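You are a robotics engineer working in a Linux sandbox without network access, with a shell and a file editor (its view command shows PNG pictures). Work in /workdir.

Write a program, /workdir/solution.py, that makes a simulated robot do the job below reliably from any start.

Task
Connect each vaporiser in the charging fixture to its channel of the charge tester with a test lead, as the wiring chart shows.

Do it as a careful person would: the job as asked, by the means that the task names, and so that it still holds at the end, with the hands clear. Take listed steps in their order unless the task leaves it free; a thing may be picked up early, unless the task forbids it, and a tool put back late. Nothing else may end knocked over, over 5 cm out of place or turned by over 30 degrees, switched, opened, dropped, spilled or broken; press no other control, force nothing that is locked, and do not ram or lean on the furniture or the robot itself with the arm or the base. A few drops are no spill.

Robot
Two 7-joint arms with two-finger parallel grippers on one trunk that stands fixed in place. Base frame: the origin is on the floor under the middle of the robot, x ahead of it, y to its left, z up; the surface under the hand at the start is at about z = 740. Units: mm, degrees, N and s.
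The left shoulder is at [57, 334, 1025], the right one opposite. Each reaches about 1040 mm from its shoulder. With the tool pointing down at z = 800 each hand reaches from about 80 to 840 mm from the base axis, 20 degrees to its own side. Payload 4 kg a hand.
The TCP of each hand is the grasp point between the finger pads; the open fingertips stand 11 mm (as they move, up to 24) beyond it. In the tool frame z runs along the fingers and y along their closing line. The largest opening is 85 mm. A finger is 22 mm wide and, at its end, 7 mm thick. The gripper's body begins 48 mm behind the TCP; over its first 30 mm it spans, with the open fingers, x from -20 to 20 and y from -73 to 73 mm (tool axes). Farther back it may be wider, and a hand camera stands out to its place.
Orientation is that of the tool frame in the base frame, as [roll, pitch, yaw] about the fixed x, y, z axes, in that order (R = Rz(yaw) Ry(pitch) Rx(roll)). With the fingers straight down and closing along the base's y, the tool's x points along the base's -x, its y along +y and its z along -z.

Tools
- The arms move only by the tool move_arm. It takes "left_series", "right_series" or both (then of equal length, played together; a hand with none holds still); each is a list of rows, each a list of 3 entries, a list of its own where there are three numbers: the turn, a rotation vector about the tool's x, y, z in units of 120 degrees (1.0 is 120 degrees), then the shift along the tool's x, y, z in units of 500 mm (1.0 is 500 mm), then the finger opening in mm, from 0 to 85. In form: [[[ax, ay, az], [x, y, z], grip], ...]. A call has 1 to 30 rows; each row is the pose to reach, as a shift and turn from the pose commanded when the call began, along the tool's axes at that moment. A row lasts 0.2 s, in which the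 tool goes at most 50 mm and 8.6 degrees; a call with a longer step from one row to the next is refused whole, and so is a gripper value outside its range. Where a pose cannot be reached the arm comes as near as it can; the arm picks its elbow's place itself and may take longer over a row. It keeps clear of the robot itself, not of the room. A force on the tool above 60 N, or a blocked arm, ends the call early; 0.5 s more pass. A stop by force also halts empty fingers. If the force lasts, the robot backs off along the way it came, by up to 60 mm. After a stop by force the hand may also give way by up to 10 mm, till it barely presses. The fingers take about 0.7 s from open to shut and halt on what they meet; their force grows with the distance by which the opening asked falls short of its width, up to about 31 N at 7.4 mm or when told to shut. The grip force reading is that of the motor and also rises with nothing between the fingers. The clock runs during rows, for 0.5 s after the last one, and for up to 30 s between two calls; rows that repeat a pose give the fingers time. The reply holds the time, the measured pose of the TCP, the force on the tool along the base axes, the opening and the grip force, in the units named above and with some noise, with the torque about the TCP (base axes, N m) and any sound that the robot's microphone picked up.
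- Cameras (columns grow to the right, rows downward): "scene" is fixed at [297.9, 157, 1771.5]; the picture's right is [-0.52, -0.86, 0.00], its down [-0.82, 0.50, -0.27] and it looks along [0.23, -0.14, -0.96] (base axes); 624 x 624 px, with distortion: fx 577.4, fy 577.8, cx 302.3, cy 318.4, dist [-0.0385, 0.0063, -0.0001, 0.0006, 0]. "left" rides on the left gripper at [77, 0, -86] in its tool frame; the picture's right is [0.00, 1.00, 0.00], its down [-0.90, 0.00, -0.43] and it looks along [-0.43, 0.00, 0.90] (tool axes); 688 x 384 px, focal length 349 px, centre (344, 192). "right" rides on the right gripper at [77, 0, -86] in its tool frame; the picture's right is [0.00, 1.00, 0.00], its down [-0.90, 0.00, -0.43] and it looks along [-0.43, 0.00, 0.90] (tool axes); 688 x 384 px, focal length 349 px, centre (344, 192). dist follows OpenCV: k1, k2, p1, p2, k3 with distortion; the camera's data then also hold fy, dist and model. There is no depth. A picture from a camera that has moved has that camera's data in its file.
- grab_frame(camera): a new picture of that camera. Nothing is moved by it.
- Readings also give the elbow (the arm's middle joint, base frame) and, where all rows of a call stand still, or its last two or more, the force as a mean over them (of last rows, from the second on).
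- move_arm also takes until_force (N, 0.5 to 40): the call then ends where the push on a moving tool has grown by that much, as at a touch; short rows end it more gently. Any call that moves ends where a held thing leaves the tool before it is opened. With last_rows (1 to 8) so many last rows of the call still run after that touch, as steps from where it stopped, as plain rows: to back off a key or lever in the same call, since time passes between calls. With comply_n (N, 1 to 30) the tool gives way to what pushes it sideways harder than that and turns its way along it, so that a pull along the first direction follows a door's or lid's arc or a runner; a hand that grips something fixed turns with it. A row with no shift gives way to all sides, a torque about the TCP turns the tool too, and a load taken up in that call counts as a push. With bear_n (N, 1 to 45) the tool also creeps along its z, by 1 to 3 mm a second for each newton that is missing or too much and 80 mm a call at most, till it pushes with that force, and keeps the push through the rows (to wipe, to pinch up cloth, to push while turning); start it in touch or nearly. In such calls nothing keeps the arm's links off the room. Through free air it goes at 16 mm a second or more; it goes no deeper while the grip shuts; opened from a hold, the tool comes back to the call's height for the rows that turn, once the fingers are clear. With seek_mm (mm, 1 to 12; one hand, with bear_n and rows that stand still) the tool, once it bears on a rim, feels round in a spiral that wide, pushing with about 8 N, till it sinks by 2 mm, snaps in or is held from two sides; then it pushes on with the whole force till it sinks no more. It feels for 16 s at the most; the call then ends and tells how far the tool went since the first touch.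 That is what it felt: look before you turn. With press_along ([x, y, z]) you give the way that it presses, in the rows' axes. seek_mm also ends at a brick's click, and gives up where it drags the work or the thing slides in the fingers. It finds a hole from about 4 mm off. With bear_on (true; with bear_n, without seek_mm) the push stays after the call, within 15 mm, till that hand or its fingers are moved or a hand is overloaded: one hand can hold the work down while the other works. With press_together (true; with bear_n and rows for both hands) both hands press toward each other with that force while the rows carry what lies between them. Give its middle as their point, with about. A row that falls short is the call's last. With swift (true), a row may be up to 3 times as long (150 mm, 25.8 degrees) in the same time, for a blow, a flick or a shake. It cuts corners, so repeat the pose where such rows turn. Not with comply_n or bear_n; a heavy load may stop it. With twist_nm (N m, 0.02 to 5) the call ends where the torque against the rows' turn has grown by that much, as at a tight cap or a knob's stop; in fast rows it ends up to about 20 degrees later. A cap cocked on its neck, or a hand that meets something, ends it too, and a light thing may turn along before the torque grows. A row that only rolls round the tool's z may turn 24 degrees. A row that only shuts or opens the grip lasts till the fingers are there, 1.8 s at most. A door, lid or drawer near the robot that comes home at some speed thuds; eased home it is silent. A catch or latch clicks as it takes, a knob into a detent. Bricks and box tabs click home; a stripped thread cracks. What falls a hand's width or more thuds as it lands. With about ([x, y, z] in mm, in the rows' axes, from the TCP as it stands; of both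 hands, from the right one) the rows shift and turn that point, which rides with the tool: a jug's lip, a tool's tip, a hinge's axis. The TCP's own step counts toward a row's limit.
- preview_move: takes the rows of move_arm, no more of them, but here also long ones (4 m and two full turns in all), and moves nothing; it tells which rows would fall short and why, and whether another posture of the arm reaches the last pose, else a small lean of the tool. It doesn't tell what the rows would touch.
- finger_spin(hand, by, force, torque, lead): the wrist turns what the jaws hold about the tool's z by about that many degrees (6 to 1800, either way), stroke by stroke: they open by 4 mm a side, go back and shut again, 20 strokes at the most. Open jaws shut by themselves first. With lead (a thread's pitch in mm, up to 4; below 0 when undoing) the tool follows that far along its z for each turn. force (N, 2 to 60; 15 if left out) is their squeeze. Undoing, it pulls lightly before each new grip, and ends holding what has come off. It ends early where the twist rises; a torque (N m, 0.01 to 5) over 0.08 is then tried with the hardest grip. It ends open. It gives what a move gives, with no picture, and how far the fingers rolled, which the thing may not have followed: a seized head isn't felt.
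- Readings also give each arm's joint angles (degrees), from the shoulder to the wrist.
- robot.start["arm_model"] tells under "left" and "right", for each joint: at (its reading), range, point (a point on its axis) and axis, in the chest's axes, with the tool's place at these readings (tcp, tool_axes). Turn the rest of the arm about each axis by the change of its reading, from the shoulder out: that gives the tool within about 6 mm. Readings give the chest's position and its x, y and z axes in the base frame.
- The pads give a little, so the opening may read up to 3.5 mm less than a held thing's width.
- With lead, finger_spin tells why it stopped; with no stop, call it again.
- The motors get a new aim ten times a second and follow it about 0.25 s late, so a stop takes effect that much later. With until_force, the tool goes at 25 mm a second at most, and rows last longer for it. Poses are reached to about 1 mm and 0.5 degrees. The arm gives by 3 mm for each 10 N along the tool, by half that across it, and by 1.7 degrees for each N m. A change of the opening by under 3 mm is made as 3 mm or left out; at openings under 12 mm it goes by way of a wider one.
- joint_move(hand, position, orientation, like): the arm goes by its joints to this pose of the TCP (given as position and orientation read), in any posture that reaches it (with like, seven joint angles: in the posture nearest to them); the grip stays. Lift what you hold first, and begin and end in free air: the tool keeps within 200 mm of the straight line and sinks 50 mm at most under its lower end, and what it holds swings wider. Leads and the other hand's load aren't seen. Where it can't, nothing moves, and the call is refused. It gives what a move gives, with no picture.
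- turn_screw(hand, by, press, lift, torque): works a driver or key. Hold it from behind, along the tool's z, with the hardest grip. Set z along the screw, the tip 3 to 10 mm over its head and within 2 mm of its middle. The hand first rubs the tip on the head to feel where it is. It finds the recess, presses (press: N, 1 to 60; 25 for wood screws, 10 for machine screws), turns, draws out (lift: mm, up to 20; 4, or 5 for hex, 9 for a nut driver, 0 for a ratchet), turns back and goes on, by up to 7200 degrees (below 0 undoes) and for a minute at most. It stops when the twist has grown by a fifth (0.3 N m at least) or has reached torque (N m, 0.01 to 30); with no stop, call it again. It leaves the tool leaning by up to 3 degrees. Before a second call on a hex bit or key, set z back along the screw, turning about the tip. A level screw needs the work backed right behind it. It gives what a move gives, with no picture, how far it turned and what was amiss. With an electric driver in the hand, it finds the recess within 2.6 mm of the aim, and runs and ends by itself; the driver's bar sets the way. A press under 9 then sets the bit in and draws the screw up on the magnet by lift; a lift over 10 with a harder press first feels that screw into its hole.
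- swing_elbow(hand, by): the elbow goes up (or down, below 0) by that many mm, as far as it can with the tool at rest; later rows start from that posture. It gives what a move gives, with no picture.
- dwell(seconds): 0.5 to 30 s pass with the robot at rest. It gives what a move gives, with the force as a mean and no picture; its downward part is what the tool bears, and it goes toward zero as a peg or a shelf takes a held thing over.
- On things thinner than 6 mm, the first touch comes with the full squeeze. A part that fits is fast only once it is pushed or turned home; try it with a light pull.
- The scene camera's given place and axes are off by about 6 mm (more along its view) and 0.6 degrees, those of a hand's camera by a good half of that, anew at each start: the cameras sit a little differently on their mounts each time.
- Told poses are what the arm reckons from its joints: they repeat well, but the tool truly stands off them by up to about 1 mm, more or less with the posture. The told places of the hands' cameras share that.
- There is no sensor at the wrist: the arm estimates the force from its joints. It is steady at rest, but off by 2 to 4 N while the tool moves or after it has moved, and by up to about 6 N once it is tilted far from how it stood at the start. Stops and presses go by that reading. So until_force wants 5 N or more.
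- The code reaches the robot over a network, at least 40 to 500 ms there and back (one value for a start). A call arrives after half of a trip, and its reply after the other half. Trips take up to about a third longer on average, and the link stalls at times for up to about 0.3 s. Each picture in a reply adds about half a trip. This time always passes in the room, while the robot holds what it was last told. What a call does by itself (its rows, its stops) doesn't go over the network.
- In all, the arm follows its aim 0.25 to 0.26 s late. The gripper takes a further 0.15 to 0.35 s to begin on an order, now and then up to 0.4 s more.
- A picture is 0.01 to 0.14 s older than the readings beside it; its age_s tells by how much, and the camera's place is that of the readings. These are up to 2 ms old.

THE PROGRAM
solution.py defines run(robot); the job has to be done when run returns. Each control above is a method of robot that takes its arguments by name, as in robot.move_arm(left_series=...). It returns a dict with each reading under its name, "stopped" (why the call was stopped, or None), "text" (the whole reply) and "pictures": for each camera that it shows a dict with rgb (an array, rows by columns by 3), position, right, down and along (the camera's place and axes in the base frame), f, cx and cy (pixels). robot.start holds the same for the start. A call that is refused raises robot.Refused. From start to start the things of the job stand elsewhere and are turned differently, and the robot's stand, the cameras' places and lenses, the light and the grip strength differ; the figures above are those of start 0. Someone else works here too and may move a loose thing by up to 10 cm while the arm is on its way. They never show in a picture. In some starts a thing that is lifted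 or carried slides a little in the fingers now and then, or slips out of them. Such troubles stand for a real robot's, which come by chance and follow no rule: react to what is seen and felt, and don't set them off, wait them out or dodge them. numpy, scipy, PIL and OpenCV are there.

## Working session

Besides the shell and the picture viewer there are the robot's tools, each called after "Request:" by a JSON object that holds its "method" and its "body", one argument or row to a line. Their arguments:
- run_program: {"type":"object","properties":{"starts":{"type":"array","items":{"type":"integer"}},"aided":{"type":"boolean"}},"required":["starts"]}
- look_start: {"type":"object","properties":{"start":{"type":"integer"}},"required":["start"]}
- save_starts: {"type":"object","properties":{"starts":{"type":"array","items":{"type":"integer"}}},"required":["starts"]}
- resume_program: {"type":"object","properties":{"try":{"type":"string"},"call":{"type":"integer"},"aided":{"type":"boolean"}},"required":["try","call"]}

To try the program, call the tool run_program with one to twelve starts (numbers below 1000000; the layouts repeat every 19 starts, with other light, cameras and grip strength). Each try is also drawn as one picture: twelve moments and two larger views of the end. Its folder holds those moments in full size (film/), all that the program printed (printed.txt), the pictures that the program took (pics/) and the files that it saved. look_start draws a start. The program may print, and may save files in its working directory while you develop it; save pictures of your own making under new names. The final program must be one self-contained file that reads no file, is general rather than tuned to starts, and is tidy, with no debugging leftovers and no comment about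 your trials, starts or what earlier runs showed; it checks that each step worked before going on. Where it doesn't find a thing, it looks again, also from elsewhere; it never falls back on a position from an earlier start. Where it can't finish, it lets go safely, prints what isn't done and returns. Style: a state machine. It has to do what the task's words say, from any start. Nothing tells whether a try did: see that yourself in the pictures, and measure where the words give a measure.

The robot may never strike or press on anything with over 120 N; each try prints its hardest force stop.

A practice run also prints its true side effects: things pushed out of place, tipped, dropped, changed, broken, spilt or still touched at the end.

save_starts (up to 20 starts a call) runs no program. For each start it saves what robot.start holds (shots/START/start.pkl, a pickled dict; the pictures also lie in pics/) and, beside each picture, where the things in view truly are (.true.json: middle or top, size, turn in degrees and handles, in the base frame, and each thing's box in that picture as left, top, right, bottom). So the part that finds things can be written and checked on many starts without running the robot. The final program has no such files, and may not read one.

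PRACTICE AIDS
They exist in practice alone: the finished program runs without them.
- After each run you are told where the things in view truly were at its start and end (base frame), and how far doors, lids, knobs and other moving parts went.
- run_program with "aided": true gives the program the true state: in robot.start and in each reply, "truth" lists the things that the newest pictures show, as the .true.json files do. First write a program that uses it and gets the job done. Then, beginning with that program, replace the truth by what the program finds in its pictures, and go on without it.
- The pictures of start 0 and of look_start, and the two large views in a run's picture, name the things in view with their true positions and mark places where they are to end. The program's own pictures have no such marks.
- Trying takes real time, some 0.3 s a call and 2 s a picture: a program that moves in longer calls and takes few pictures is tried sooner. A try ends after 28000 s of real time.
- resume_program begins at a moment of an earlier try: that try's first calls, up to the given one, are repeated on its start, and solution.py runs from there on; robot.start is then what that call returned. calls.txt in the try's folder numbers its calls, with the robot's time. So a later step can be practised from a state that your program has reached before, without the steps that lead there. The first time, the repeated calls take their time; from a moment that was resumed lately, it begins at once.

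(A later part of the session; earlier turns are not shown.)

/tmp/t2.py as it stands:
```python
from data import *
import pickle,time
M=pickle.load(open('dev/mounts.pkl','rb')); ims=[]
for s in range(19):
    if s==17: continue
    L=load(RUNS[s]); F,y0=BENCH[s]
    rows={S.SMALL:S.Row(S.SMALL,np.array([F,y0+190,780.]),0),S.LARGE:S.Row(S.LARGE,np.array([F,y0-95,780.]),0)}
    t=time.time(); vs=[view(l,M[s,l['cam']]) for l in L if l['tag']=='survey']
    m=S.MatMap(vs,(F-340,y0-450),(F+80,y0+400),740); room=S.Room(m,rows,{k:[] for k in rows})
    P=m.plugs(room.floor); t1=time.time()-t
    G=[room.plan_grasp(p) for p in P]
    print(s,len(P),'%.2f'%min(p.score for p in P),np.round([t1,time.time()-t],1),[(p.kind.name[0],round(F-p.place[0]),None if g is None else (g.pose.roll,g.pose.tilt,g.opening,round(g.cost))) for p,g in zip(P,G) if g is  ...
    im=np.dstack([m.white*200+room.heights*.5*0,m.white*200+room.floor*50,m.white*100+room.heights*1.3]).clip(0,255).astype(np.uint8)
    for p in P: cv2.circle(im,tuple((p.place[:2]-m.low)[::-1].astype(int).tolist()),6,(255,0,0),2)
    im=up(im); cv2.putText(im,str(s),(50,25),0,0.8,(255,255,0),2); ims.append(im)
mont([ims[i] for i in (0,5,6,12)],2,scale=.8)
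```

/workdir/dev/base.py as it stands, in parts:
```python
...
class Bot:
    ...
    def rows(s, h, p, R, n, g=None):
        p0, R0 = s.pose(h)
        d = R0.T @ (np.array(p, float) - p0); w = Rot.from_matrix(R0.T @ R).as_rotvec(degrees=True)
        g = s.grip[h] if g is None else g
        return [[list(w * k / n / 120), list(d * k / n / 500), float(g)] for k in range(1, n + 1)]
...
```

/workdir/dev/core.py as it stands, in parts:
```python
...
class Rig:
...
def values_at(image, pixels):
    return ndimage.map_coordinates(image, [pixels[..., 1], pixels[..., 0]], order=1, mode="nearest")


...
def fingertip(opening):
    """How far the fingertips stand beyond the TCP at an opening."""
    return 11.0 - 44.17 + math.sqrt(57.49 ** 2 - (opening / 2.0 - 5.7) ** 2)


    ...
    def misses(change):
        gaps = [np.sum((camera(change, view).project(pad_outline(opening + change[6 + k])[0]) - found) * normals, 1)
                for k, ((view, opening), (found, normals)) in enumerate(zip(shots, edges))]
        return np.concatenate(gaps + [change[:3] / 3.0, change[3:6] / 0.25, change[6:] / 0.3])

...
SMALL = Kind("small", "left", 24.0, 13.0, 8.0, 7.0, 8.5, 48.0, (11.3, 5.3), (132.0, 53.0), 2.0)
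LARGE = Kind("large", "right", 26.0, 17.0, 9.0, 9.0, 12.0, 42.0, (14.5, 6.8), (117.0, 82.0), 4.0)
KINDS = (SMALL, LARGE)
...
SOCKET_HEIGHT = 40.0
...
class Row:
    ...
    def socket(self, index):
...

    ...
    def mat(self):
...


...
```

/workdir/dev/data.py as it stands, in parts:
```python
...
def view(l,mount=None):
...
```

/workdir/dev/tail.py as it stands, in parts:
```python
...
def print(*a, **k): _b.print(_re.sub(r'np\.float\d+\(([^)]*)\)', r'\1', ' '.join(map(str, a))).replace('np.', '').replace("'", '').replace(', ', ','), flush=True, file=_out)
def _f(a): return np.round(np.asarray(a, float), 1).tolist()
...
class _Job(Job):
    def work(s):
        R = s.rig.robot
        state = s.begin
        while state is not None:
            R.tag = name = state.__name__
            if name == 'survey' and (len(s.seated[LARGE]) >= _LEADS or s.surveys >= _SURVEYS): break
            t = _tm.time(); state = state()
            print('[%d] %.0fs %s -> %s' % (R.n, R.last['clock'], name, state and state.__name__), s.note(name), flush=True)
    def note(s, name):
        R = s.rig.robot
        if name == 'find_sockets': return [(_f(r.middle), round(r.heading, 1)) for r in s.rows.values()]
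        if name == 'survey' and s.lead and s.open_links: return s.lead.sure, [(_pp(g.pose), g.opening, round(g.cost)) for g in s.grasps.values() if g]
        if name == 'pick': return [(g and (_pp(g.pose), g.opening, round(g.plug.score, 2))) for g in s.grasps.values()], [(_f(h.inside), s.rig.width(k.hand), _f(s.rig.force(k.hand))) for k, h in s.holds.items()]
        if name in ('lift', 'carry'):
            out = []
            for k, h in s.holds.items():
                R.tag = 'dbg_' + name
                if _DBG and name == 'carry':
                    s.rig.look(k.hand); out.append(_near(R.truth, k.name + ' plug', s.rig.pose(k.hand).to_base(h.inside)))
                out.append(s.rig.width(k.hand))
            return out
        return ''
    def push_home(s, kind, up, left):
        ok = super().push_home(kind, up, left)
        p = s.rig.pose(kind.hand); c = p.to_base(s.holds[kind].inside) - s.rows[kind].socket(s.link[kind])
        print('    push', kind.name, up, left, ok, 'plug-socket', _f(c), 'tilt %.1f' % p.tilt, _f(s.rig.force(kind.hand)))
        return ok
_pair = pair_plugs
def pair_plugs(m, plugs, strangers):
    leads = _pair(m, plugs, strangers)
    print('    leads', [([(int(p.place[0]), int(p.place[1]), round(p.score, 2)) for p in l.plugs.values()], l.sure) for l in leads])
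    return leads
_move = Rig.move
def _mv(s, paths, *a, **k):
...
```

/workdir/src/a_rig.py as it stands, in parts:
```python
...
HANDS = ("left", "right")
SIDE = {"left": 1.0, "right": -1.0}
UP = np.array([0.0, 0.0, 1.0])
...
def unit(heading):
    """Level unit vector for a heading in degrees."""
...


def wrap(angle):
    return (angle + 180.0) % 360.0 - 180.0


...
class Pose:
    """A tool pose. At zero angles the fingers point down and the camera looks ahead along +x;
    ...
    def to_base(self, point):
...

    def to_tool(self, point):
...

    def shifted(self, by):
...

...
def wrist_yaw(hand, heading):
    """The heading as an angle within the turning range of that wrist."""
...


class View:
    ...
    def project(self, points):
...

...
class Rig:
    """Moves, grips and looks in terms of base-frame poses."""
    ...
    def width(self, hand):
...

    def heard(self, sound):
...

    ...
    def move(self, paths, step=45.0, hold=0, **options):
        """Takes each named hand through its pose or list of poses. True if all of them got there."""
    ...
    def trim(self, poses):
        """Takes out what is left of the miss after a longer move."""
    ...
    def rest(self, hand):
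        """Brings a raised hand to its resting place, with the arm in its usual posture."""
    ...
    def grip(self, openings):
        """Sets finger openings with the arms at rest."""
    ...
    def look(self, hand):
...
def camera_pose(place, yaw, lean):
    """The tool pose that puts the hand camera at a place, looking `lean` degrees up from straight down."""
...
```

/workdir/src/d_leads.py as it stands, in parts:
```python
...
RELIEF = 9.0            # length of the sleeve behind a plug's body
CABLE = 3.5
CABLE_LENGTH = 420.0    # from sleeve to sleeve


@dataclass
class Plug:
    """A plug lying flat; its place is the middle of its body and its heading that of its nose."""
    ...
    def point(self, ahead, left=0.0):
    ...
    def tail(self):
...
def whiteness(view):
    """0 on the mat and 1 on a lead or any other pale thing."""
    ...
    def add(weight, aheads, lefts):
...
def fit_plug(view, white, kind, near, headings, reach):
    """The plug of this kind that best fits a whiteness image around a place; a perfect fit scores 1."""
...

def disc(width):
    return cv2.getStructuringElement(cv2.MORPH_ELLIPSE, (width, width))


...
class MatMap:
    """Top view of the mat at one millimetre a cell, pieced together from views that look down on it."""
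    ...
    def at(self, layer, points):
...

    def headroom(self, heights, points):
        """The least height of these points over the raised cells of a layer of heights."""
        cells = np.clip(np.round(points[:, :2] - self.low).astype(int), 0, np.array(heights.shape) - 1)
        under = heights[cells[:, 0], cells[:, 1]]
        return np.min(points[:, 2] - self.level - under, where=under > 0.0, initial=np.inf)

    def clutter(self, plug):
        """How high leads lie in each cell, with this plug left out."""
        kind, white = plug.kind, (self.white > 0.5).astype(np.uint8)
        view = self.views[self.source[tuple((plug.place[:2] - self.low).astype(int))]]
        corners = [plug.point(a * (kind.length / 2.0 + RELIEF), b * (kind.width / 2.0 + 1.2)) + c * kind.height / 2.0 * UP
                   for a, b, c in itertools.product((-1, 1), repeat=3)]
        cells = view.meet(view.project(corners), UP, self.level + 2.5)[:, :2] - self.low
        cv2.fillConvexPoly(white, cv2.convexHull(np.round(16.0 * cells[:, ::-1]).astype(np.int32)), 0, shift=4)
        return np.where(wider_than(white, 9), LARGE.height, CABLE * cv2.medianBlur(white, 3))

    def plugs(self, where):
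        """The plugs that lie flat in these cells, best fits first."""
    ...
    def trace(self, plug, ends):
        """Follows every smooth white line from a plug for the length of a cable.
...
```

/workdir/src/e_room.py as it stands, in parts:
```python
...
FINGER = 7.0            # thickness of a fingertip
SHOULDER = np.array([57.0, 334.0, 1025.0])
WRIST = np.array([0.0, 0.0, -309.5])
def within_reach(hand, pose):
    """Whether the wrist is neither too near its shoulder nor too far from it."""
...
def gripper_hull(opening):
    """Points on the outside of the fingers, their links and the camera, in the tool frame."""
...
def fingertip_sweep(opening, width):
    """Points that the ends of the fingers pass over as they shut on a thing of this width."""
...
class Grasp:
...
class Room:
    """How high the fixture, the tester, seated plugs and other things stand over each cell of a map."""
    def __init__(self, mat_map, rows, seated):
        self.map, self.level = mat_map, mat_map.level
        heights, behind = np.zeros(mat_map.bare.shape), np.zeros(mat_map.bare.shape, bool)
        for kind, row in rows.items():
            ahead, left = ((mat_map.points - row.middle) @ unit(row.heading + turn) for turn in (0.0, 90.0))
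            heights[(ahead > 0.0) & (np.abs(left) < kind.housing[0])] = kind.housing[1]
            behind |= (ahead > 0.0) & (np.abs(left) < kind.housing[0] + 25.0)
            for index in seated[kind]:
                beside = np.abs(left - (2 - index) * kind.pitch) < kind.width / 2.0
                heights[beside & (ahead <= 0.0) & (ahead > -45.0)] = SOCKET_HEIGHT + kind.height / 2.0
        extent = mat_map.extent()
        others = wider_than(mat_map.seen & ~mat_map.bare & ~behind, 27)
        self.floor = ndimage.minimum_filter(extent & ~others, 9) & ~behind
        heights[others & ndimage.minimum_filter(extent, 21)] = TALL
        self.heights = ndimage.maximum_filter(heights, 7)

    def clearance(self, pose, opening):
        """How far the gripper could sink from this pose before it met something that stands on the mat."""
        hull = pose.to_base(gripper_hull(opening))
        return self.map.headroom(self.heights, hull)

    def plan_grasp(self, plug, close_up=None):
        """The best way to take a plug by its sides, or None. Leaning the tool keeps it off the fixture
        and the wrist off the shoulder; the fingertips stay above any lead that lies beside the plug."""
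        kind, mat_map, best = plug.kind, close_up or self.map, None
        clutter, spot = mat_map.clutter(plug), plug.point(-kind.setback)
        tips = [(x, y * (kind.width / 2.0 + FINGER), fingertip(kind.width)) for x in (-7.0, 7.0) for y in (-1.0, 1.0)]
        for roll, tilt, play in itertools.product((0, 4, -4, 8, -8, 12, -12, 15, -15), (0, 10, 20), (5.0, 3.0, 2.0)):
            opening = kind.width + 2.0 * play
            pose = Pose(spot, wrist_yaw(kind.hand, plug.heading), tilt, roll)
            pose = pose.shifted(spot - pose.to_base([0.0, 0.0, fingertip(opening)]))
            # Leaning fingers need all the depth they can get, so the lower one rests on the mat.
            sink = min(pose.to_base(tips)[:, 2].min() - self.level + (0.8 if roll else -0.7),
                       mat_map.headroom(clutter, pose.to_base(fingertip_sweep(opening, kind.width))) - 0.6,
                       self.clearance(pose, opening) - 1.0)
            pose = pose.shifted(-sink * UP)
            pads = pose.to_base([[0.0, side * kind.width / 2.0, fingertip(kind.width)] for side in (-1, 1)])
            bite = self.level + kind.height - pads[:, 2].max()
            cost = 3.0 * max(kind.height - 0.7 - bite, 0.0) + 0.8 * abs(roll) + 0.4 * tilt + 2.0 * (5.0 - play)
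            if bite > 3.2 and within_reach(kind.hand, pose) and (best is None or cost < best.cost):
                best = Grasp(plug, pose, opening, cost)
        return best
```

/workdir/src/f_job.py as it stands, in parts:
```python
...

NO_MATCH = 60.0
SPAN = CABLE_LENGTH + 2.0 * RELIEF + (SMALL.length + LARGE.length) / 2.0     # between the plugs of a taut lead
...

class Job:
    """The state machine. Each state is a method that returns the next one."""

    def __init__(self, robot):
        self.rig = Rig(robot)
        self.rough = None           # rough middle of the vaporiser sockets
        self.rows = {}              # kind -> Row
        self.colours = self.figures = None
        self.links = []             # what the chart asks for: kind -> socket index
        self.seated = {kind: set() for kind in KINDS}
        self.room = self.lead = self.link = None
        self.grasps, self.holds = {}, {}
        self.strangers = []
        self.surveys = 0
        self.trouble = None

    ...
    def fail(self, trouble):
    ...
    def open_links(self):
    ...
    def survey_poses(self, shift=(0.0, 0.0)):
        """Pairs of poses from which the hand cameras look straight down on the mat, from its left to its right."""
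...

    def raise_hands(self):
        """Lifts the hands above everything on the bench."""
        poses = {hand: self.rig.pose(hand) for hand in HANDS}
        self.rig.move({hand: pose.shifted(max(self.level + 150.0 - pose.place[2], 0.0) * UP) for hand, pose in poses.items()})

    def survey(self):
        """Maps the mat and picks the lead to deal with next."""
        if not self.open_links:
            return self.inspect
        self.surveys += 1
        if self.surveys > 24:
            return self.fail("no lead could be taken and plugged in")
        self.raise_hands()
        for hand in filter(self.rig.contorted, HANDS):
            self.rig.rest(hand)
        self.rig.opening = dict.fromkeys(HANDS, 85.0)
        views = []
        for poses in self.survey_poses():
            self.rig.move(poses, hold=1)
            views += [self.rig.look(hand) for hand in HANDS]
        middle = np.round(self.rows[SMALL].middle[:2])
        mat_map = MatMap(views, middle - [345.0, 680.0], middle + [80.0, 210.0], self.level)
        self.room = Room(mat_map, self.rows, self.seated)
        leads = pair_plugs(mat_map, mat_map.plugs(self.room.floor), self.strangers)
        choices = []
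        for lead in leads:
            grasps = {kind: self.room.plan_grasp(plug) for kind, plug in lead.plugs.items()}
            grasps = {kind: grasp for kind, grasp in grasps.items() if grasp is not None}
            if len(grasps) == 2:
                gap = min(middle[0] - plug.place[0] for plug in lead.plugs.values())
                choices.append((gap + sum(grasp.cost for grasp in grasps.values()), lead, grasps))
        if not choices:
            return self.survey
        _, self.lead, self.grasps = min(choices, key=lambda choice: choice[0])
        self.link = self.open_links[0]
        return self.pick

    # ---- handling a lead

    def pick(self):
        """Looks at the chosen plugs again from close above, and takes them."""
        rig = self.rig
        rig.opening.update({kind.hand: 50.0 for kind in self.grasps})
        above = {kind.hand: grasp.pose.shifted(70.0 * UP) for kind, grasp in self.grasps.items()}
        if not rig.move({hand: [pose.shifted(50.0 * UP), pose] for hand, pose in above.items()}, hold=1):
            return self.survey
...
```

```bash
cd /workdir; python3 - <<'E'
p='src/e_room.py'; s=open(p).read()
s=s.replace('''        self.heights = ndimage.maximum_filter(heights, 7)
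''','''        self.heights = ndimage.maximum_filter(heights, 3)
        self.berth = ndimage.maximum_filter(heights, 7)
''')
a=s.index('    def clearance(self, pose, opening):')
s=s[:a]+'''    def plan_grasp(self, plug, close_up=None):
        """The best way to take a plug by its sides, or None. Leaning the tool keeps it off the fixture
        and the wrist off the shoulder; the fingertips stay above any lead that lies beside the plug."""
        kind, mat_map, best = plug.kind, close_up or self.map, None
        clutter, spot = mat_map.clutter(plug), plug.point(-kind.setback)
        tips = [(x, y * (kind.width / 2.0 + FINGER), fingertip(kind.width)) for x in (-9.0, 9.0) for y in (-1.0, 1.0)]
        for roll, tilt, play in itertools.product((0, 4, -4, 8, -8, 11, -11, 13, -13, 15, -15), (0, 10, 20), (5.0, 3.0, 2.0)):
            opening = kind.width + 2.0 * play
            pose = Pose(spot, wrist_yaw(kind.hand, plug.heading), tilt, roll)
            pose = pose.shifted(spot - pose.to_base([0.0, 0.0, fingertip(opening)]))
            hull = pose.to_base(gripper_hull(opening))
            # Leaning fingers need all the depth they can get, so the lower one rests on the mat.
            sink = min(pose.to_base(tips)[:, 2].min() - self.level + (0.8 if roll else -0.7),
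                       mat_map.headroom(clutter, pose.to_base(fingertip_sweep(opening, kind.width))) - 0.6,
                       self.map.headroom(self.heights, hull))
            pose = pose.shifted(-sink * UP)
            pads = pose.to_base([[0.0, side * kind.width / 2.0, fingertip(kind.width)] for side in (-1, 1)])
            bite = self.level + kind.height - pads[:, 2].max()
            tight = self.map.headroom(self.berth, hull) < sink + 1.0
            cost = (3.0 * max(kind.height - 0.7 - bite, 0.0) + 0.8 * abs(roll) + 0.4 * tilt + 2.0 * (5.0 - play)
                    + 12.0 * tight)
            if bite > 3.0 and within_reach(kind.hand, pose) and (best is None or cost < best.cost):
                best = Grasp(plug, pose, opening, cost)
        return best

    def crowding(self, plug):
        """For each cell, how badly the plug would be hemmed in if it lay there instead."""
        def shortfall(free, wanted):
            return np.maximum(wanted - cv2.distanceTransform(free.astype(np.uint8), cv2.DIST_L2, 5), 0.0)

        points, shoulder = self.map.points[..., :2], SHOULDER[:2] * [1.0, SIDE[plug.kind.hand]]
        return (shortfall(self.map.clutter(plug) == 0.0, 26.0) + shortfall(self.floor & self.map.seen, 30.0)
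                + shortfall(self.heights < SMALL.housing[1], 75.0)
                + np.maximum(275.0 - np.linalg.norm(points - shoulder, axis=2), 0.0))

    def free_spot(self, plug, wanted, anchor):
        """Where to lay a plug: near a wanted place, with room for the fingers, and not too far from
        the other end of its lead, which is at the anchor."""
        points = self.map.points[..., :2]
        span = np.linalg.norm(points - anchor[:2], axis=2)
        cost = (np.linalg.norm(points - wanted[:2], axis=2) + 12.0 * self.crowding(plug)
                + 30.0 * np.maximum(span - (SPAN - 35.0), 0.0) + 30.0 * np.maximum(HANDS_APART + 30.0 - span, 0.0))
        place = np.r_[points[np.unravel_index(cost.argmin(), cost.shape)], self.level + plug.kind.height / 2.0]
        return Plug(plug.kind, place, heading_of(place - anchor))

    def plan_tow(self, held, stuck):
        """Where to carry a held plug so that the lead's other plug is drawn to a free place, and that place."""
        crowding, hand, best = self.crowding(stuck), held.kind.hand, (np.inf, None, None)
        for turn, pull in itertools.product(range(-45, 46, 5), range(40, 161, 15)):
            way = unit(90.0 * SIDE[hand] + turn)
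            freed, end = stuck.place + pull * way, stuck.place + (pull + TOW_SPAN) * way + TOW_HEIGHT * UP
            cost = 12.0 * self.map.at(crowding, freed[None])[0] + pull + abs(turn)
            over_mat = self.map.at(self.floor, end[None])[0] > 0.5 and self.map.at(self.berth, end[None] + 40.0 * unit(0.0))[0] == 0.0
            if over_mat and within_reach(hand, Pose(end + 20.0 * UP, heading_of(way))) and cost < best[0]:
                best = (cost, end, freed)
        return best[1:]
'''
s=s.replace('''SHOULDER =''','''HANDS_APART = 230.0     # least distance of two plugs that the hands can take together
TOW_HEIGHT = 150.0      # a lead is towed by one plug held this high, with the other
TOW_SPAN = 410.0        # trailing this far behind
SHOULDER =''',1)
open(p,'w').write(s)

p='src/a_rig.py'; s=open(p).read()
s=s.replace('''def wrap(angle):''','''def heading_of(vector):
    return math.degrees(math.atan2(vector[1], vector[0]))


def wrap(angle):''')
open(p,'w').write(s)

p='src/d_leads.py'; s=open(p).read()
s=s.replace('''CABLE_LENGTH = 420.0    # from sleeve to sleeve
''','''CABLE_LENGTH = 420.0    # from sleeve to sleeve
SPAN = CABLE_LENGTH + 2.0 * RELIEF + (SMALL.length + LARGE.length) / 2.0     # between the plugs of a taut lead
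''')
s=s.replace('''        view = self.views[self.source[tuple((plug.place[:2] - self.low).astype(int))]]
''','''        view = self.views[self.source[self.cell(plug.place)]]
''')
s=s.replace('''    def headroom(self, heights, points):
        """The least height of these points over the raised cells of a layer of heights."""
        cells = np.clip(np.round(points[:, :2] - self.low).astype(int), 0, np.array(heights.shape) - 1)
        under = heights[cells[:, 0], cells[:, 1]]
''','''    def cell(self, points):
        """Index of the cells nearest to these points."""
        return tuple(np.clip(np.round(points[..., :2] - self.low).astype(int), 0, np.array(self.seen.shape) - 1).T)

    def headroom(self, heights, points):
        """The least height of these points over the raised cells of a layer of heights."""
        under = heights[self.cell(points)]
''')
s=s.replace('''def disc(width):''','''def looks_seated(view, plug):
    """Whether a view from above shows a plug's body ending just where it does at this place."""
    white, kind = whiteness(view), plug.kind
    sides = np.array([-1.0, 1.0]) * (kind.width / 2.0 - 1.8)
    body, behind = (np.mean([values_at(white, view.project(plug.point(ahead - kind.length / 2.0, sides))) for ahead in aheads])
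                    for aheads in ((3.0, 6.0, 9.0), (-3.5, -5.0)))
    return body > 0.75 and behind < 0.45


def disc(width):''')
open(p,'w').write(s)

p='src/e_room.py'; s=open(p).read()
s=s.replace("12.0 * self.map.at(crowding, freed[None])[0] + pull","12.0 * crowding[self.map.cell(freed)] + pull")
s=s.replace("self.map.at(self.floor, end[None])[0] > 0.5 and self.map.at(self.berth, end[None] + 40.0 * unit(0.0))[0] == 0.0","self.floor[self.map.cell(end)]")
open(p,'w').write(s)

p='src/f_job.py'; s=open(p).read()
a=s.index('NO_MATCH = 60.0'); b=s.index('class Job:')
s=s[:a]+'''UNTRACED = 60.0         # cost of pairing two plugs whose cable can't be followed
UNPAIRED = 70.0


@dataclass
class Lead:
    """The plugs taken to be on one cable, by kind; one of them may not have been found."""
    plugs: dict
    sure: bool = False


def pair_plugs(mat_map, smalls, larges, strangers):
    """Sorts plugs into leads by following their cables. `strangers` lists pairs of places known not to be joined."""
    costs = np.full((len(smalls) + len(larges),) * 2, UNPAIRED)
    for i, small in enumerate(smalls):
        for j, (large, cost) in enumerate(zip(larges, mat_map.trace(small, larges))):
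            tried = any(np.abs(pair - [small.place, large.place]).max() < 15.0 for pair in strangers)
            if not tried and np.linalg.norm(small.place - large.place) < SPAN + 8.0:
                costs[i, j] = min(cost, UNTRACED)
    best = optimize.linear_sum_assignment(costs)
    leads = []
    for i, j in zip(*best):
        if costs[i, j] < UNPAIRED:
            others = costs.copy()
            others[i, j] = UNPAIRED
            margin = others[optimize.linear_sum_assignment(others)].sum() - costs[best].sum()
            leads.append(Lead({SMALL: smalls[i], LARGE: larges[j]}, margin > 40.0))
    paired = [plug for lead in leads for plug in lead.plugs.values()]
    return leads + [Lead({plug.kind: plug}) for plug in smalls + larges if plug not in paired and plug.score > 0.7]


# ---------------------------------------------------------------- the job

@dataclass
class Hold:
    """A plug between the fingers: how it was taken, and where its middle is in the tool frame."""
    grasp: Grasp
    inside: np.ndarray

    def pose(self, place, heading):
        """The tool pose that holds the plug level at a place. A plug turns only a little with leaning pads."""
        taken = self.grasp.pose
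        pose = Pose(place, wrist_yaw(self.grasp.plug.kind.hand, heading), taken.tilt, 0.7 * taken.roll)
        return pose.shifted(-pose.matrix @ self.inside)


'''+s[b:]
s=s.replace('''        self.strangers = []
        self.surveys = 0
''','''        self.strangers = []         # pairs of places whose plugs proved not to be on one cable
        self.misses = []            # places where a plug couldn't be taken
        self.surveys = self.regrasps = 0
''')
a=s.index('    def survey(self):')
s=s[:a]+'''    def survey(self):
        """Maps the mat with the loose leads on it; each time from a slightly different place."""
        self.surveys += 1
        if self.surveys > 24:
            return self.fail("no lead could be taken and plugged in")
        self.raise_hands()
        self.rig.opening = dict.fromkeys(HANDS, 85.0)
        views = []
        for poses in self.survey_poses(((0.0, 0.0), (-12.0, 20.0), (12.0, -20.0))[len(self.misses) % 3]):
            if not self.rig.move(poses, hold=1) or any(map(self.rig.contorted, HANDS)):
                self.raise_hands()
                for hand in HANDS:
                    self.rig.rest(hand)
                self.rig.move(poses, hold=1)
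            views += [self.rig.look(hand) for hand in HANDS]
        middle = np.round(self.rows[SMALL].middle[:2])
        self.room = Room(MatMap(views, middle - [345.0, 680.0], middle + [80.0, 210.0], self.level), self.rows, self.seated)
        return self.choose

    def choose(self):
        """Picks the lead to deal with next: those near the sockets first, before loops come to lie over them.
        A lead with only one plug that can be taken is towed by that one."""
        found = self.room.map.plugs(self.room.floor)
        smalls, larges = ([plug for plug in found if plug.kind is kind][:len(self.open_links)] for kind in KINDS)
        face, choices = self.rows[SMALL].middle[0], []
        for lead in pair_plugs(self.room.map, smalls, larges, self.strangers):
            grasps = {kind: self.room.plan_grasp(plug) for kind, plug in lead.plugs.items()}
            costs = {kind: grasp.cost + 35.0 * sum(np.linalg.norm(grasp.plug.place - miss) < 15.0 for miss in self.misses)
                     for kind, grasp in grasps.items() if grasp is not None}
            places = [plug.place for plug in lead.plugs.values()]
            gap = face - max(place[0] for place in places) if len(places) == 2 else 30.0
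            if len(costs) == 2 and places[0][1] - places[1][1] > HANDS_APART:
                choices.append((gap + sum(costs.values()), lead, grasps))
            for kind, cost in costs.items():
                choices.append((gap + cost + (45.0 if gap < 70.0 else 100.0), lead, {kind: grasps[kind]}))
        if not choices:
            self.misses.append(np.zeros(3))
            return self.survey
        _, self.lead, self.grasps = min(choices, key=lambda choice: choice[0])
        self.link, self.regrasps = self.open_links[0], 0
        return self.pick

    # ---- taking a lead

    def pick(self):
        """Looks at the chosen plugs again from close above, and takes them."""
        rig = self.rig
        rig.opening.update({kind.hand: 50.0 for kind in self.grasps})
        above = {kind.hand: grasp.pose.shifted(70.0 * UP) for kind, grasp in self.grasps.items()}
        if not rig.move({hand: [pose.shifted(50.0 * UP), pose] for hand, pose in above.items()}, hold=1):
            return self.missed(self.grasps)
        for kind, grasp in self.grasps.items():
            plug, place = grasp.plug, np.round(grasp.plug.place[:2])
            close_up = MatMap([rig.look(kind.hand)], place - 55.0, place + 55.0, self.level)
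            reach, swing = (12.0, 40) if self.regrasps else (4.0, 8)
            plug = fit_plug(close_up.views[0], close_up.whites[0], kind, plug.place,
                            plug.heading + np.arange(-swing, swing + 1, 8), reach)
            grasp = self.room.plan_grasp(plug, close_up) if plug.score > 0.6 else None
            if grasp is None:
                return self.missed([kind])
            self.grasps[kind] = grasp
        blocked = self.take(self.grasps)
        if blocked:
            return self.missed(blocked)
        if self.regrasps:
            return self.carry
        return self.lift if len(self.holds) == 2 else self.tow

    def take(self, grasps):
        """Lowers the fingers around plugs and shuts them. Returns the kinds for which that failed."""
        rig, poses = self.rig, {kind.hand: grasp.pose for kind, grasp in grasps.items()}
        rig.grip({kind.hand: grasp.opening for kind, grasp in grasps.items()})
        start = {hand: pose.shifted(45.0 * UP) for hand, pose in poses.items()}
        rig.move(start)
        rig.trim(start)
        rig.move({hand: pose.shifted(2.5 * UP) for hand, pose in poses.items()}, step=5.0, until_force=7.0)
        if any(rig.pose(hand).place[2] > pose.place[2] + 4.5 for hand, pose in poses.items()):
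            return list(grasps)
        rig.move(poses)
        rig.trim({hand: pose for hand, pose in poses.items() if not pose.roll})
        rig.grip(dict.fromkeys(poses, 0.0))
        failed = [kind for kind in grasps if not self.gripping(kind)]
        if failed:
            rig.grip({kind.hand: grasp.opening for kind, grasp in grasps.items()})
        else:
            self.holds.update({kind: Hold(grasp, rig.pose(kind.hand).to_tool(grasp.plug.place) * [1.0, 0.0, 1.0])
                               for kind, grasp in grasps.items()})
        return failed

    def gripping(self, kind):
        """Whether a hand has its plug, and nothing more, between its fingers."""
        return abs(self.rig.width(kind.hand) - kind.width) < 1.2

    def held_place(self, kind):
        return self.rig.pose(kind.hand).to_base(self.holds[kind].inside)

    def missed(self, kinds):
        self.misses += [self.grasps[kind].plug.place for kind in kinds]
        self.raise_hands([kind.hand for kind in self.grasps])
        return self.clear_up

    def lift(self):
        """Raises the lead and draws it clear of the sockets. If in doubt, a light tug shows that it is one lead."""
        rig = self.rig
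        small, large = (self.holds[kind].grasp.plug.place for kind in KINDS)
        middle = (small + large) / 2.0
        middle[[0, 2]] = np.clip(middle[0], 340.0, self.rows[SMALL].middle[0] - 85.0), self.level + 45.0

        def stretched(span):
            return {kind.hand: hold.pose(middle + [0.0, SIDE[kind.hand] * span / 2.0, 0.0], 90.0 * SIDE[kind.hand])
                    for kind, hold in self.holds.items()}

        slack = stretched(SPAN - 45.0)
        rig.move({hand: [rig.pose(hand).shifted(25.0 * UP), pose] for hand, pose in slack.items()}, step=25.0)
        if not self.lead.sure and all(map(self.gripping, KINDS)):
            rig.move(stretched(SPAN - 18.0))
            apart = rig.move(stretched(SPAN + 18.0), step=2.0, until_force=6.0)
            rig.move(slack)
            if apart:
                self.strangers.append(np.array([self.set_down(kind, self.holds[kind].grasp.plug.place, anchor).place
                                                for kind, anchor in ((SMALL, large), (LARGE, small))]))
                return self.clear_up
        return self.carry if all(map(self.gripping, KINDS)) else self.clear_up

    def tow(self):
        """Draws a lead by the plug in hand until its other plug lies in the open."""
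        rig, (kind, hold) = self.rig, next(iter(self.holds.items()))
        held, other = hold.grasp.plug, LARGE if kind is SMALL else SMALL
        stuck = self.lead.plugs.get(other)
        if stuck is None:
            place = [self.rows[other].middle[0] - 15.0, held.place[1] + SIDE[other.hand] * (SPAN - 20.0), held.place[2]]
            stuck = Plug(other, np.array(place), 90.0 * SIDE[other.hand])
        end, freed = self.room.plan_tow(held, stuck)
        if end is None:
            self.misses.append(held.place)
            return self.clear_up
        way = (end - stuck.place) * [1.0, 1.0, 0.0]
        inward = (stuck.place - held.place) / np.linalg.norm(stuck.place - held.place)
        slack = stuck.place + (TOW_SPAN - 15.0) * way / np.linalg.norm(way) + TOW_HEIGHT * UP
        raised = rig.pose(kind.hand).shifted(25.0 * UP)
        rig.move({kind.hand: [raised, raised.shifted(40.0 * inward + [-30.0, 0.0, 85.0]), hold.pose(slack, heading_of(way))]}, step=25.0)
        rig.move({kind.hand: hold.pose(end, heading_of(way))}, step=5.0, until_force=10.0)
        if self.gripping(kind):
            self.set_down(kind, held.place, freed)
        return self.clear_up

    # ---- plugging it in

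    def before_socket(self, kind, gap, up=0.0, left=0.0):
        """The pose that holds a plug's nose so far before its socket."""
        row = self.rows[kind]
        place = self.seat(kind, self.link[kind]).point(-kind.nose - gap, left) + up * UP
        return self.holds[kind].pose(place, row.heading)

    def seat(self, kind, index):
        """A plug as it sits in a socket."""
        row = self.rows[kind]
        place = row.socket(index) - kind.length / 2.0 * unit(row.heading)
        return Plug(kind, np.r_[place[:2], self.level + SOCKET_HEIGHT], row.heading)

    def carry(self):
        rig, poses = self.rig, {kind.hand: self.before_socket(kind, 50.0, 50.0) for kind in self.holds}
        if len(poses) == 2:
            poses["right"].place[1] = min(poses["right"].place[1], poses["left"].place[1] - 200.0)
        paths = {hand: [rig.pose(hand).shifted((pose.place[2] - rig.pose(hand).place[2]) * UP), pose] for hand, pose in poses.items()}
        arrived = rig.move(paths, step=25.0)
        return self.insert if arrived and all(map(self.gripping, self.holds)) else self.clear_up

    @property
    def in_turn(self):
        """The kind of plug to be plugged in next."""
        return SMALL if SMALL in self.holds else LARGE

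    def push_home(self, kind, up, left, force):
        """One straight push at a socket. True if the plug snapped in."""
        rig, hand = self.rig, kind.hand
        start = self.before_socket(kind, 5.0, up, left)
        rig.move({hand: start})
        rig.trim({hand: start})
        rig.move({hand: start.shifted((16.0 + force / 1.8) * unit(self.rows[kind].heading))}, step=2.0, until_force=force)
        return rig.heard("snap")

    def insert(self):
        rig, kind = self.rig, self.in_turn
        rig.move({kind.hand: self.before_socket(kind, 12.0, 25.0)}, step=25.0)
        offsets = ((0, 0), (2, 0), (-2, 0)) + (((0, 1.8), (0, -1.8)) if self.regrasps else ())
        for up, left in offsets:
            if not self.gripping(kind):
                break
            if self.push_home(kind, up, left, 38.0 if self.regrasps > 1 else 28.0):
                return self.release
            rig.move({kind.hand: rig.pose(kind.hand).shifted(-10.0 * unit(self.rows[kind].heading))})
        rig.move({kind.hand: [self.before_socket(kind, 12.0, 25.0), self.before_socket(kind, 50.0, 50.0)]})
        return self.regrasp if self.regrasps < 3 and all(map(self.gripping, self.holds)) else self.clear_up

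    def let_go_of(self, kind):
        """Opens the fingers just enough to leave a seated plug, and lifts them away."""
        self.rig.grip({kind.hand: kind.width + 9.0})
        del self.holds[kind]
        pose = self.rig.pose(kind.hand).shifted([-5.0, 0.0, 45.0])
        self.rig.move({kind.hand: [pose, pose.shifted([-40.0, 70.0 * SIDE[kind.hand], 70.0])]})

    def release(self):
        kind = self.in_turn
        self.seated[kind].add(self.link[kind])
        self.let_go_of(kind)
        return self.insert if self.holds else self.clear_up

    # ---- when something has gone amiss

    def far_end(self, kind):
        """Where the other end of the lead in this hand is, or was last known to be."""
        other = LARGE if kind is SMALL else SMALL
        if other in self.holds:
            return self.held_place(other)
        return self.seat(other, self.link[other]).point(-30.0)

    def set_down(self, kind, wanted, anchor):
        """Lays a held plug on a free spot of the mat, and returns it as it should lie there."""
        rig, hold = self.rig, self.holds.pop(kind)
        spot = self.room.free_spot(hold.grasp.plug, wanted, anchor)
        pose, now = hold.pose(spot.place, spot.heading), rig.pose(kind.hand)
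        over = pose.shifted(max(now.place[2] - pose.place[2], 45.0) * UP)
        rig.move({kind.hand: [over, pose.shifted(20.0 * UP)]}, step=25.0)
        rig.move({kind.hand: pose}, step=4.0, until_force=7.0)
        rig.grip({kind.hand: kind.width + 8.0})
        rig.move({kind.hand: rig.pose(kind.hand).shifted(80.0 * UP)})
        return spot

    def roomy_place(self, kind):
        return self.rows[kind].middle + [-130.0, 60.0 * SIDE[kind.hand], 0.0]

    def regrasp(self):
        """A plug that won't go in may have shifted in the fingers: lays it flat to take it afresh."""
        kind = self.in_turn
        self.regrasps += 1
        grasp = self.room.plan_grasp(self.set_down(kind, self.roomy_place(kind), self.far_end(kind)))
        self.grasps = {kind: grasp}
        return self.clear_up if grasp is None else self.pick

    def clear_up(self):
        """Leaves the hands empty and every lead either connected or loose."""
        for kind in list(self.holds):
            if self.gripping(kind):
                self.set_down(kind, self.roomy_place(kind), self.far_end(kind))
            else:
                self.rig.grip({kind.hand: 30.0})
                self.raise_hands([kind.hand])
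                del self.holds[kind]
        for self.link in self.open_links:
            if any(index in self.seated[kind] for kind, index in self.link.items()):
                return self.unplug
        return self.survey if self.open_links else self.inspect

    def take_seated(self, kind, index):
        """Shuts the fingers on a plug in its socket. False if none is there."""
        self.raise_hands()
        plug, other = self.seat(kind, index), (LARGE if kind is SMALL else SMALL).hand
        pose = Pose(plug.point(-kind.setback) + (fingertip(kind.width) - 3.5) * UP, plug.heading)
        aside = Pose([pose.place[0] - 120.0, pose.place[1] + 330.0 * SIDE[other], self.level + 200.0], 45.0 * SIDE[other])
        self.rig.move({kind.hand: pose.shifted([-10.0, 0.0, 100.0]), other: aside})
        return not self.take({kind: Grasp(plug, pose, kind.width + 9.0, 0.0)})

    def unplug(self):
        """Frees the one seated end of a lead, so that the lead can be taken as a whole again."""
        kind = SMALL if self.link[SMALL] in self.seated[SMALL] else LARGE
        self.seated[kind].discard(self.link[kind])
        if not self.take_seated(kind, self.link[kind]):
            self.raise_hands()
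            return self.clear_up
        self.rig.move({kind.hand: self.before_socket(kind, 25.0)}, step=4.0)
        self.rig.move({kind.hand: self.before_socket(kind, 50.0, 50.0)}, step=25.0)
        return self.clear_up

    # ---- the end

    def inspect(self):
        """Looks down on both rows. A plug that doesn't look home is felt for and pushed."""
        rig = self.rig
        self.raise_hands()
        rig.opening = dict.fromkeys(HANDS, 85.0)
        doubtful = [(kind, index) for kind in KINDS for index in self.seated[kind]]
        for aside in (15.0, 55.0):
            rig.move({kind.hand: camera_pose(row.middle + [-60.0, aside * SIDE[kind.hand], 210.0], 90.0 * SIDE[kind.hand], 0.0)
                      for kind, row in self.rows.items()}, hold=1)
            views = {kind: rig.look(kind.hand) for kind in KINDS}
            doubtful = [(kind, index) for kind, index in doubtful if not looks_seated(views[kind], self.seat(kind, index))]
            if not doubtful:
                break
        for kind, index in doubtful:
            if self.take_seated(kind, index):
                rig.move({kind.hand: rig.pose(kind.hand).shifted(24.0 * unit(self.rows[kind].heading))}, step=2.0, until_force=28.0)
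                self.let_go_of(kind)
            else:
                self.seated[kind].discard(index)
        return self.clear_up if self.open_links else self.finish

    def finish(self):
        """Takes the hands away and tells what is left undone."""
        self.raise_hands()
        self.rig.move({hand: Pose([400.0, 240.0 * SIDE[hand], self.level + 280.0], 30.0 * SIDE[hand]) for hand in HANDS})
        if self.trouble:
            names = [self.colours[link[SMALL]] for link in self.open_links] if self.links else ["all"]
            print(f"Not done: {self.trouble}. Vaporisers not connected: {', '.join(names)}.")
        return None
'''
s=s.replace('''    def raise_hands(self):
        """Lifts the hands above everything on the bench."""
        poses = {hand: self.rig.pose(hand) for hand in HANDS}
        self.rig.move({hand: pose.shifted(max(self.level + 150.0 - pose.place[2], 0.0) * UP) for hand, pose in poses.items()})
''','''    def raise_hands(self, hands=HANDS):
        """Lifts hands above everything on the bench."""
        rises = {hand: self.level + 150.0 - self.rig.pose(hand).place[2] for hand in hands}
        poses = {hand: self.rig.pose(hand).shifted(rise * UP) for hand, rise in rises.items() if rise > 15.0}
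        if poses:
            self.rig.move(poses)
''')
open(p,'w').write(s)
p='src/d_leads.py'; s=open(p).read()
s=s.replace('''@dataclass
class Plug:''','''@dataclass(eq=False)
class Plug:''')
open(p,'w').write(s)

p='dev/tail.py'; s=open(p).read()
s=s.replace("if name == 'survey' and s.lead and s.open_links:","if name == 'choose' and s.lead and s.open_links:")
s=s.replace("def push_home(s, kind, up, left):\n        ok = super().push_home(kind, up, left)","def set_down(s, kind, wanted, anchor):\n        spot = super().set_down(kind, wanted, anchor); print('    set_down', kind.name, _f(spot.place), round(spot.heading), 'anchor', _f(anchor)); return spot\n    def push_home(s, kind, up, left, force):\n        ok = super().push_home(kind, up, left, force)")
s=s.replace("def pair_plugs(m, plugs, strangers):\n    leads = _pair(m, plugs, strangers)","def pair_plugs(*a):\n    leads = _pair(*a)")
s=s.replace("print('[%d] %.0fs","if name not in ('release', 'begin', 'find_bench', 'calibrate', 'read_wiring', 'survey') and (name, state and state.__name__) not in (('insert', 'release'), ('clear_up', 'survey'), ('lift', 'carry')): print('[%d] %.0fs")
s=s.replace("_move = Rig.move","""_tow = Room.plan_tow
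def _pt(s, held, stuck):
    r = _tow(s, held, stuck); print('    tow', held.kind.name, 'stuck', _f(stuck.place), [x if x is None else _f(x) for x in r]); return r
Room.plan_tow = _pt
_ls = looks_seated
def looks_seated(view, plug):
    r = _ls(view, plug)
    if not r: print('    DOUBT', plug.kind.name, _f(plug.place))
    return r
_move = Rig.move""")
s=s.replace("print('    push',","if not ok or up or left: print('    push',")
open(p,'w').write(s)
E
./py /tmp/t2.py | sed 's/np.float64//g; s/, /,/g' | grep "None\|^14\|^12\|^18"; ./build 1 9 12
```

```text
6 10 0.95 [1.  1.4] [('s',44,(-4,0,23.0,3)),('l',32,None)]
7 11 0.58 [1.2 1.6] [('l',4,None),('s',25,(-13,0,23.0,35)),('l',141,(0,0,27.0,9)),('s',10,None),('s',-6,None)]
12 10 0.89 [1.  1.4] [('s',24,(-13,0,23.0,35)),('l',45,(11,0,23.0,22)),('s',229,(0,0,23.0,9))]
14 10 0.92 [1.  1.4] [('s',43,(-8,0,23.0,13)),('s',28,(-13,0,19.0,23)),('l',36,(15,0,21.0,32))]
16 10 0.91 [1.1 1.5] [('l',264,(0,0,27.0,9)),('l',285,None)]
18 9 0.87 [1.  1.3] [('s',28,(-15,0,23.0,23)),('l',52,(8,0,23.0,16))]
```

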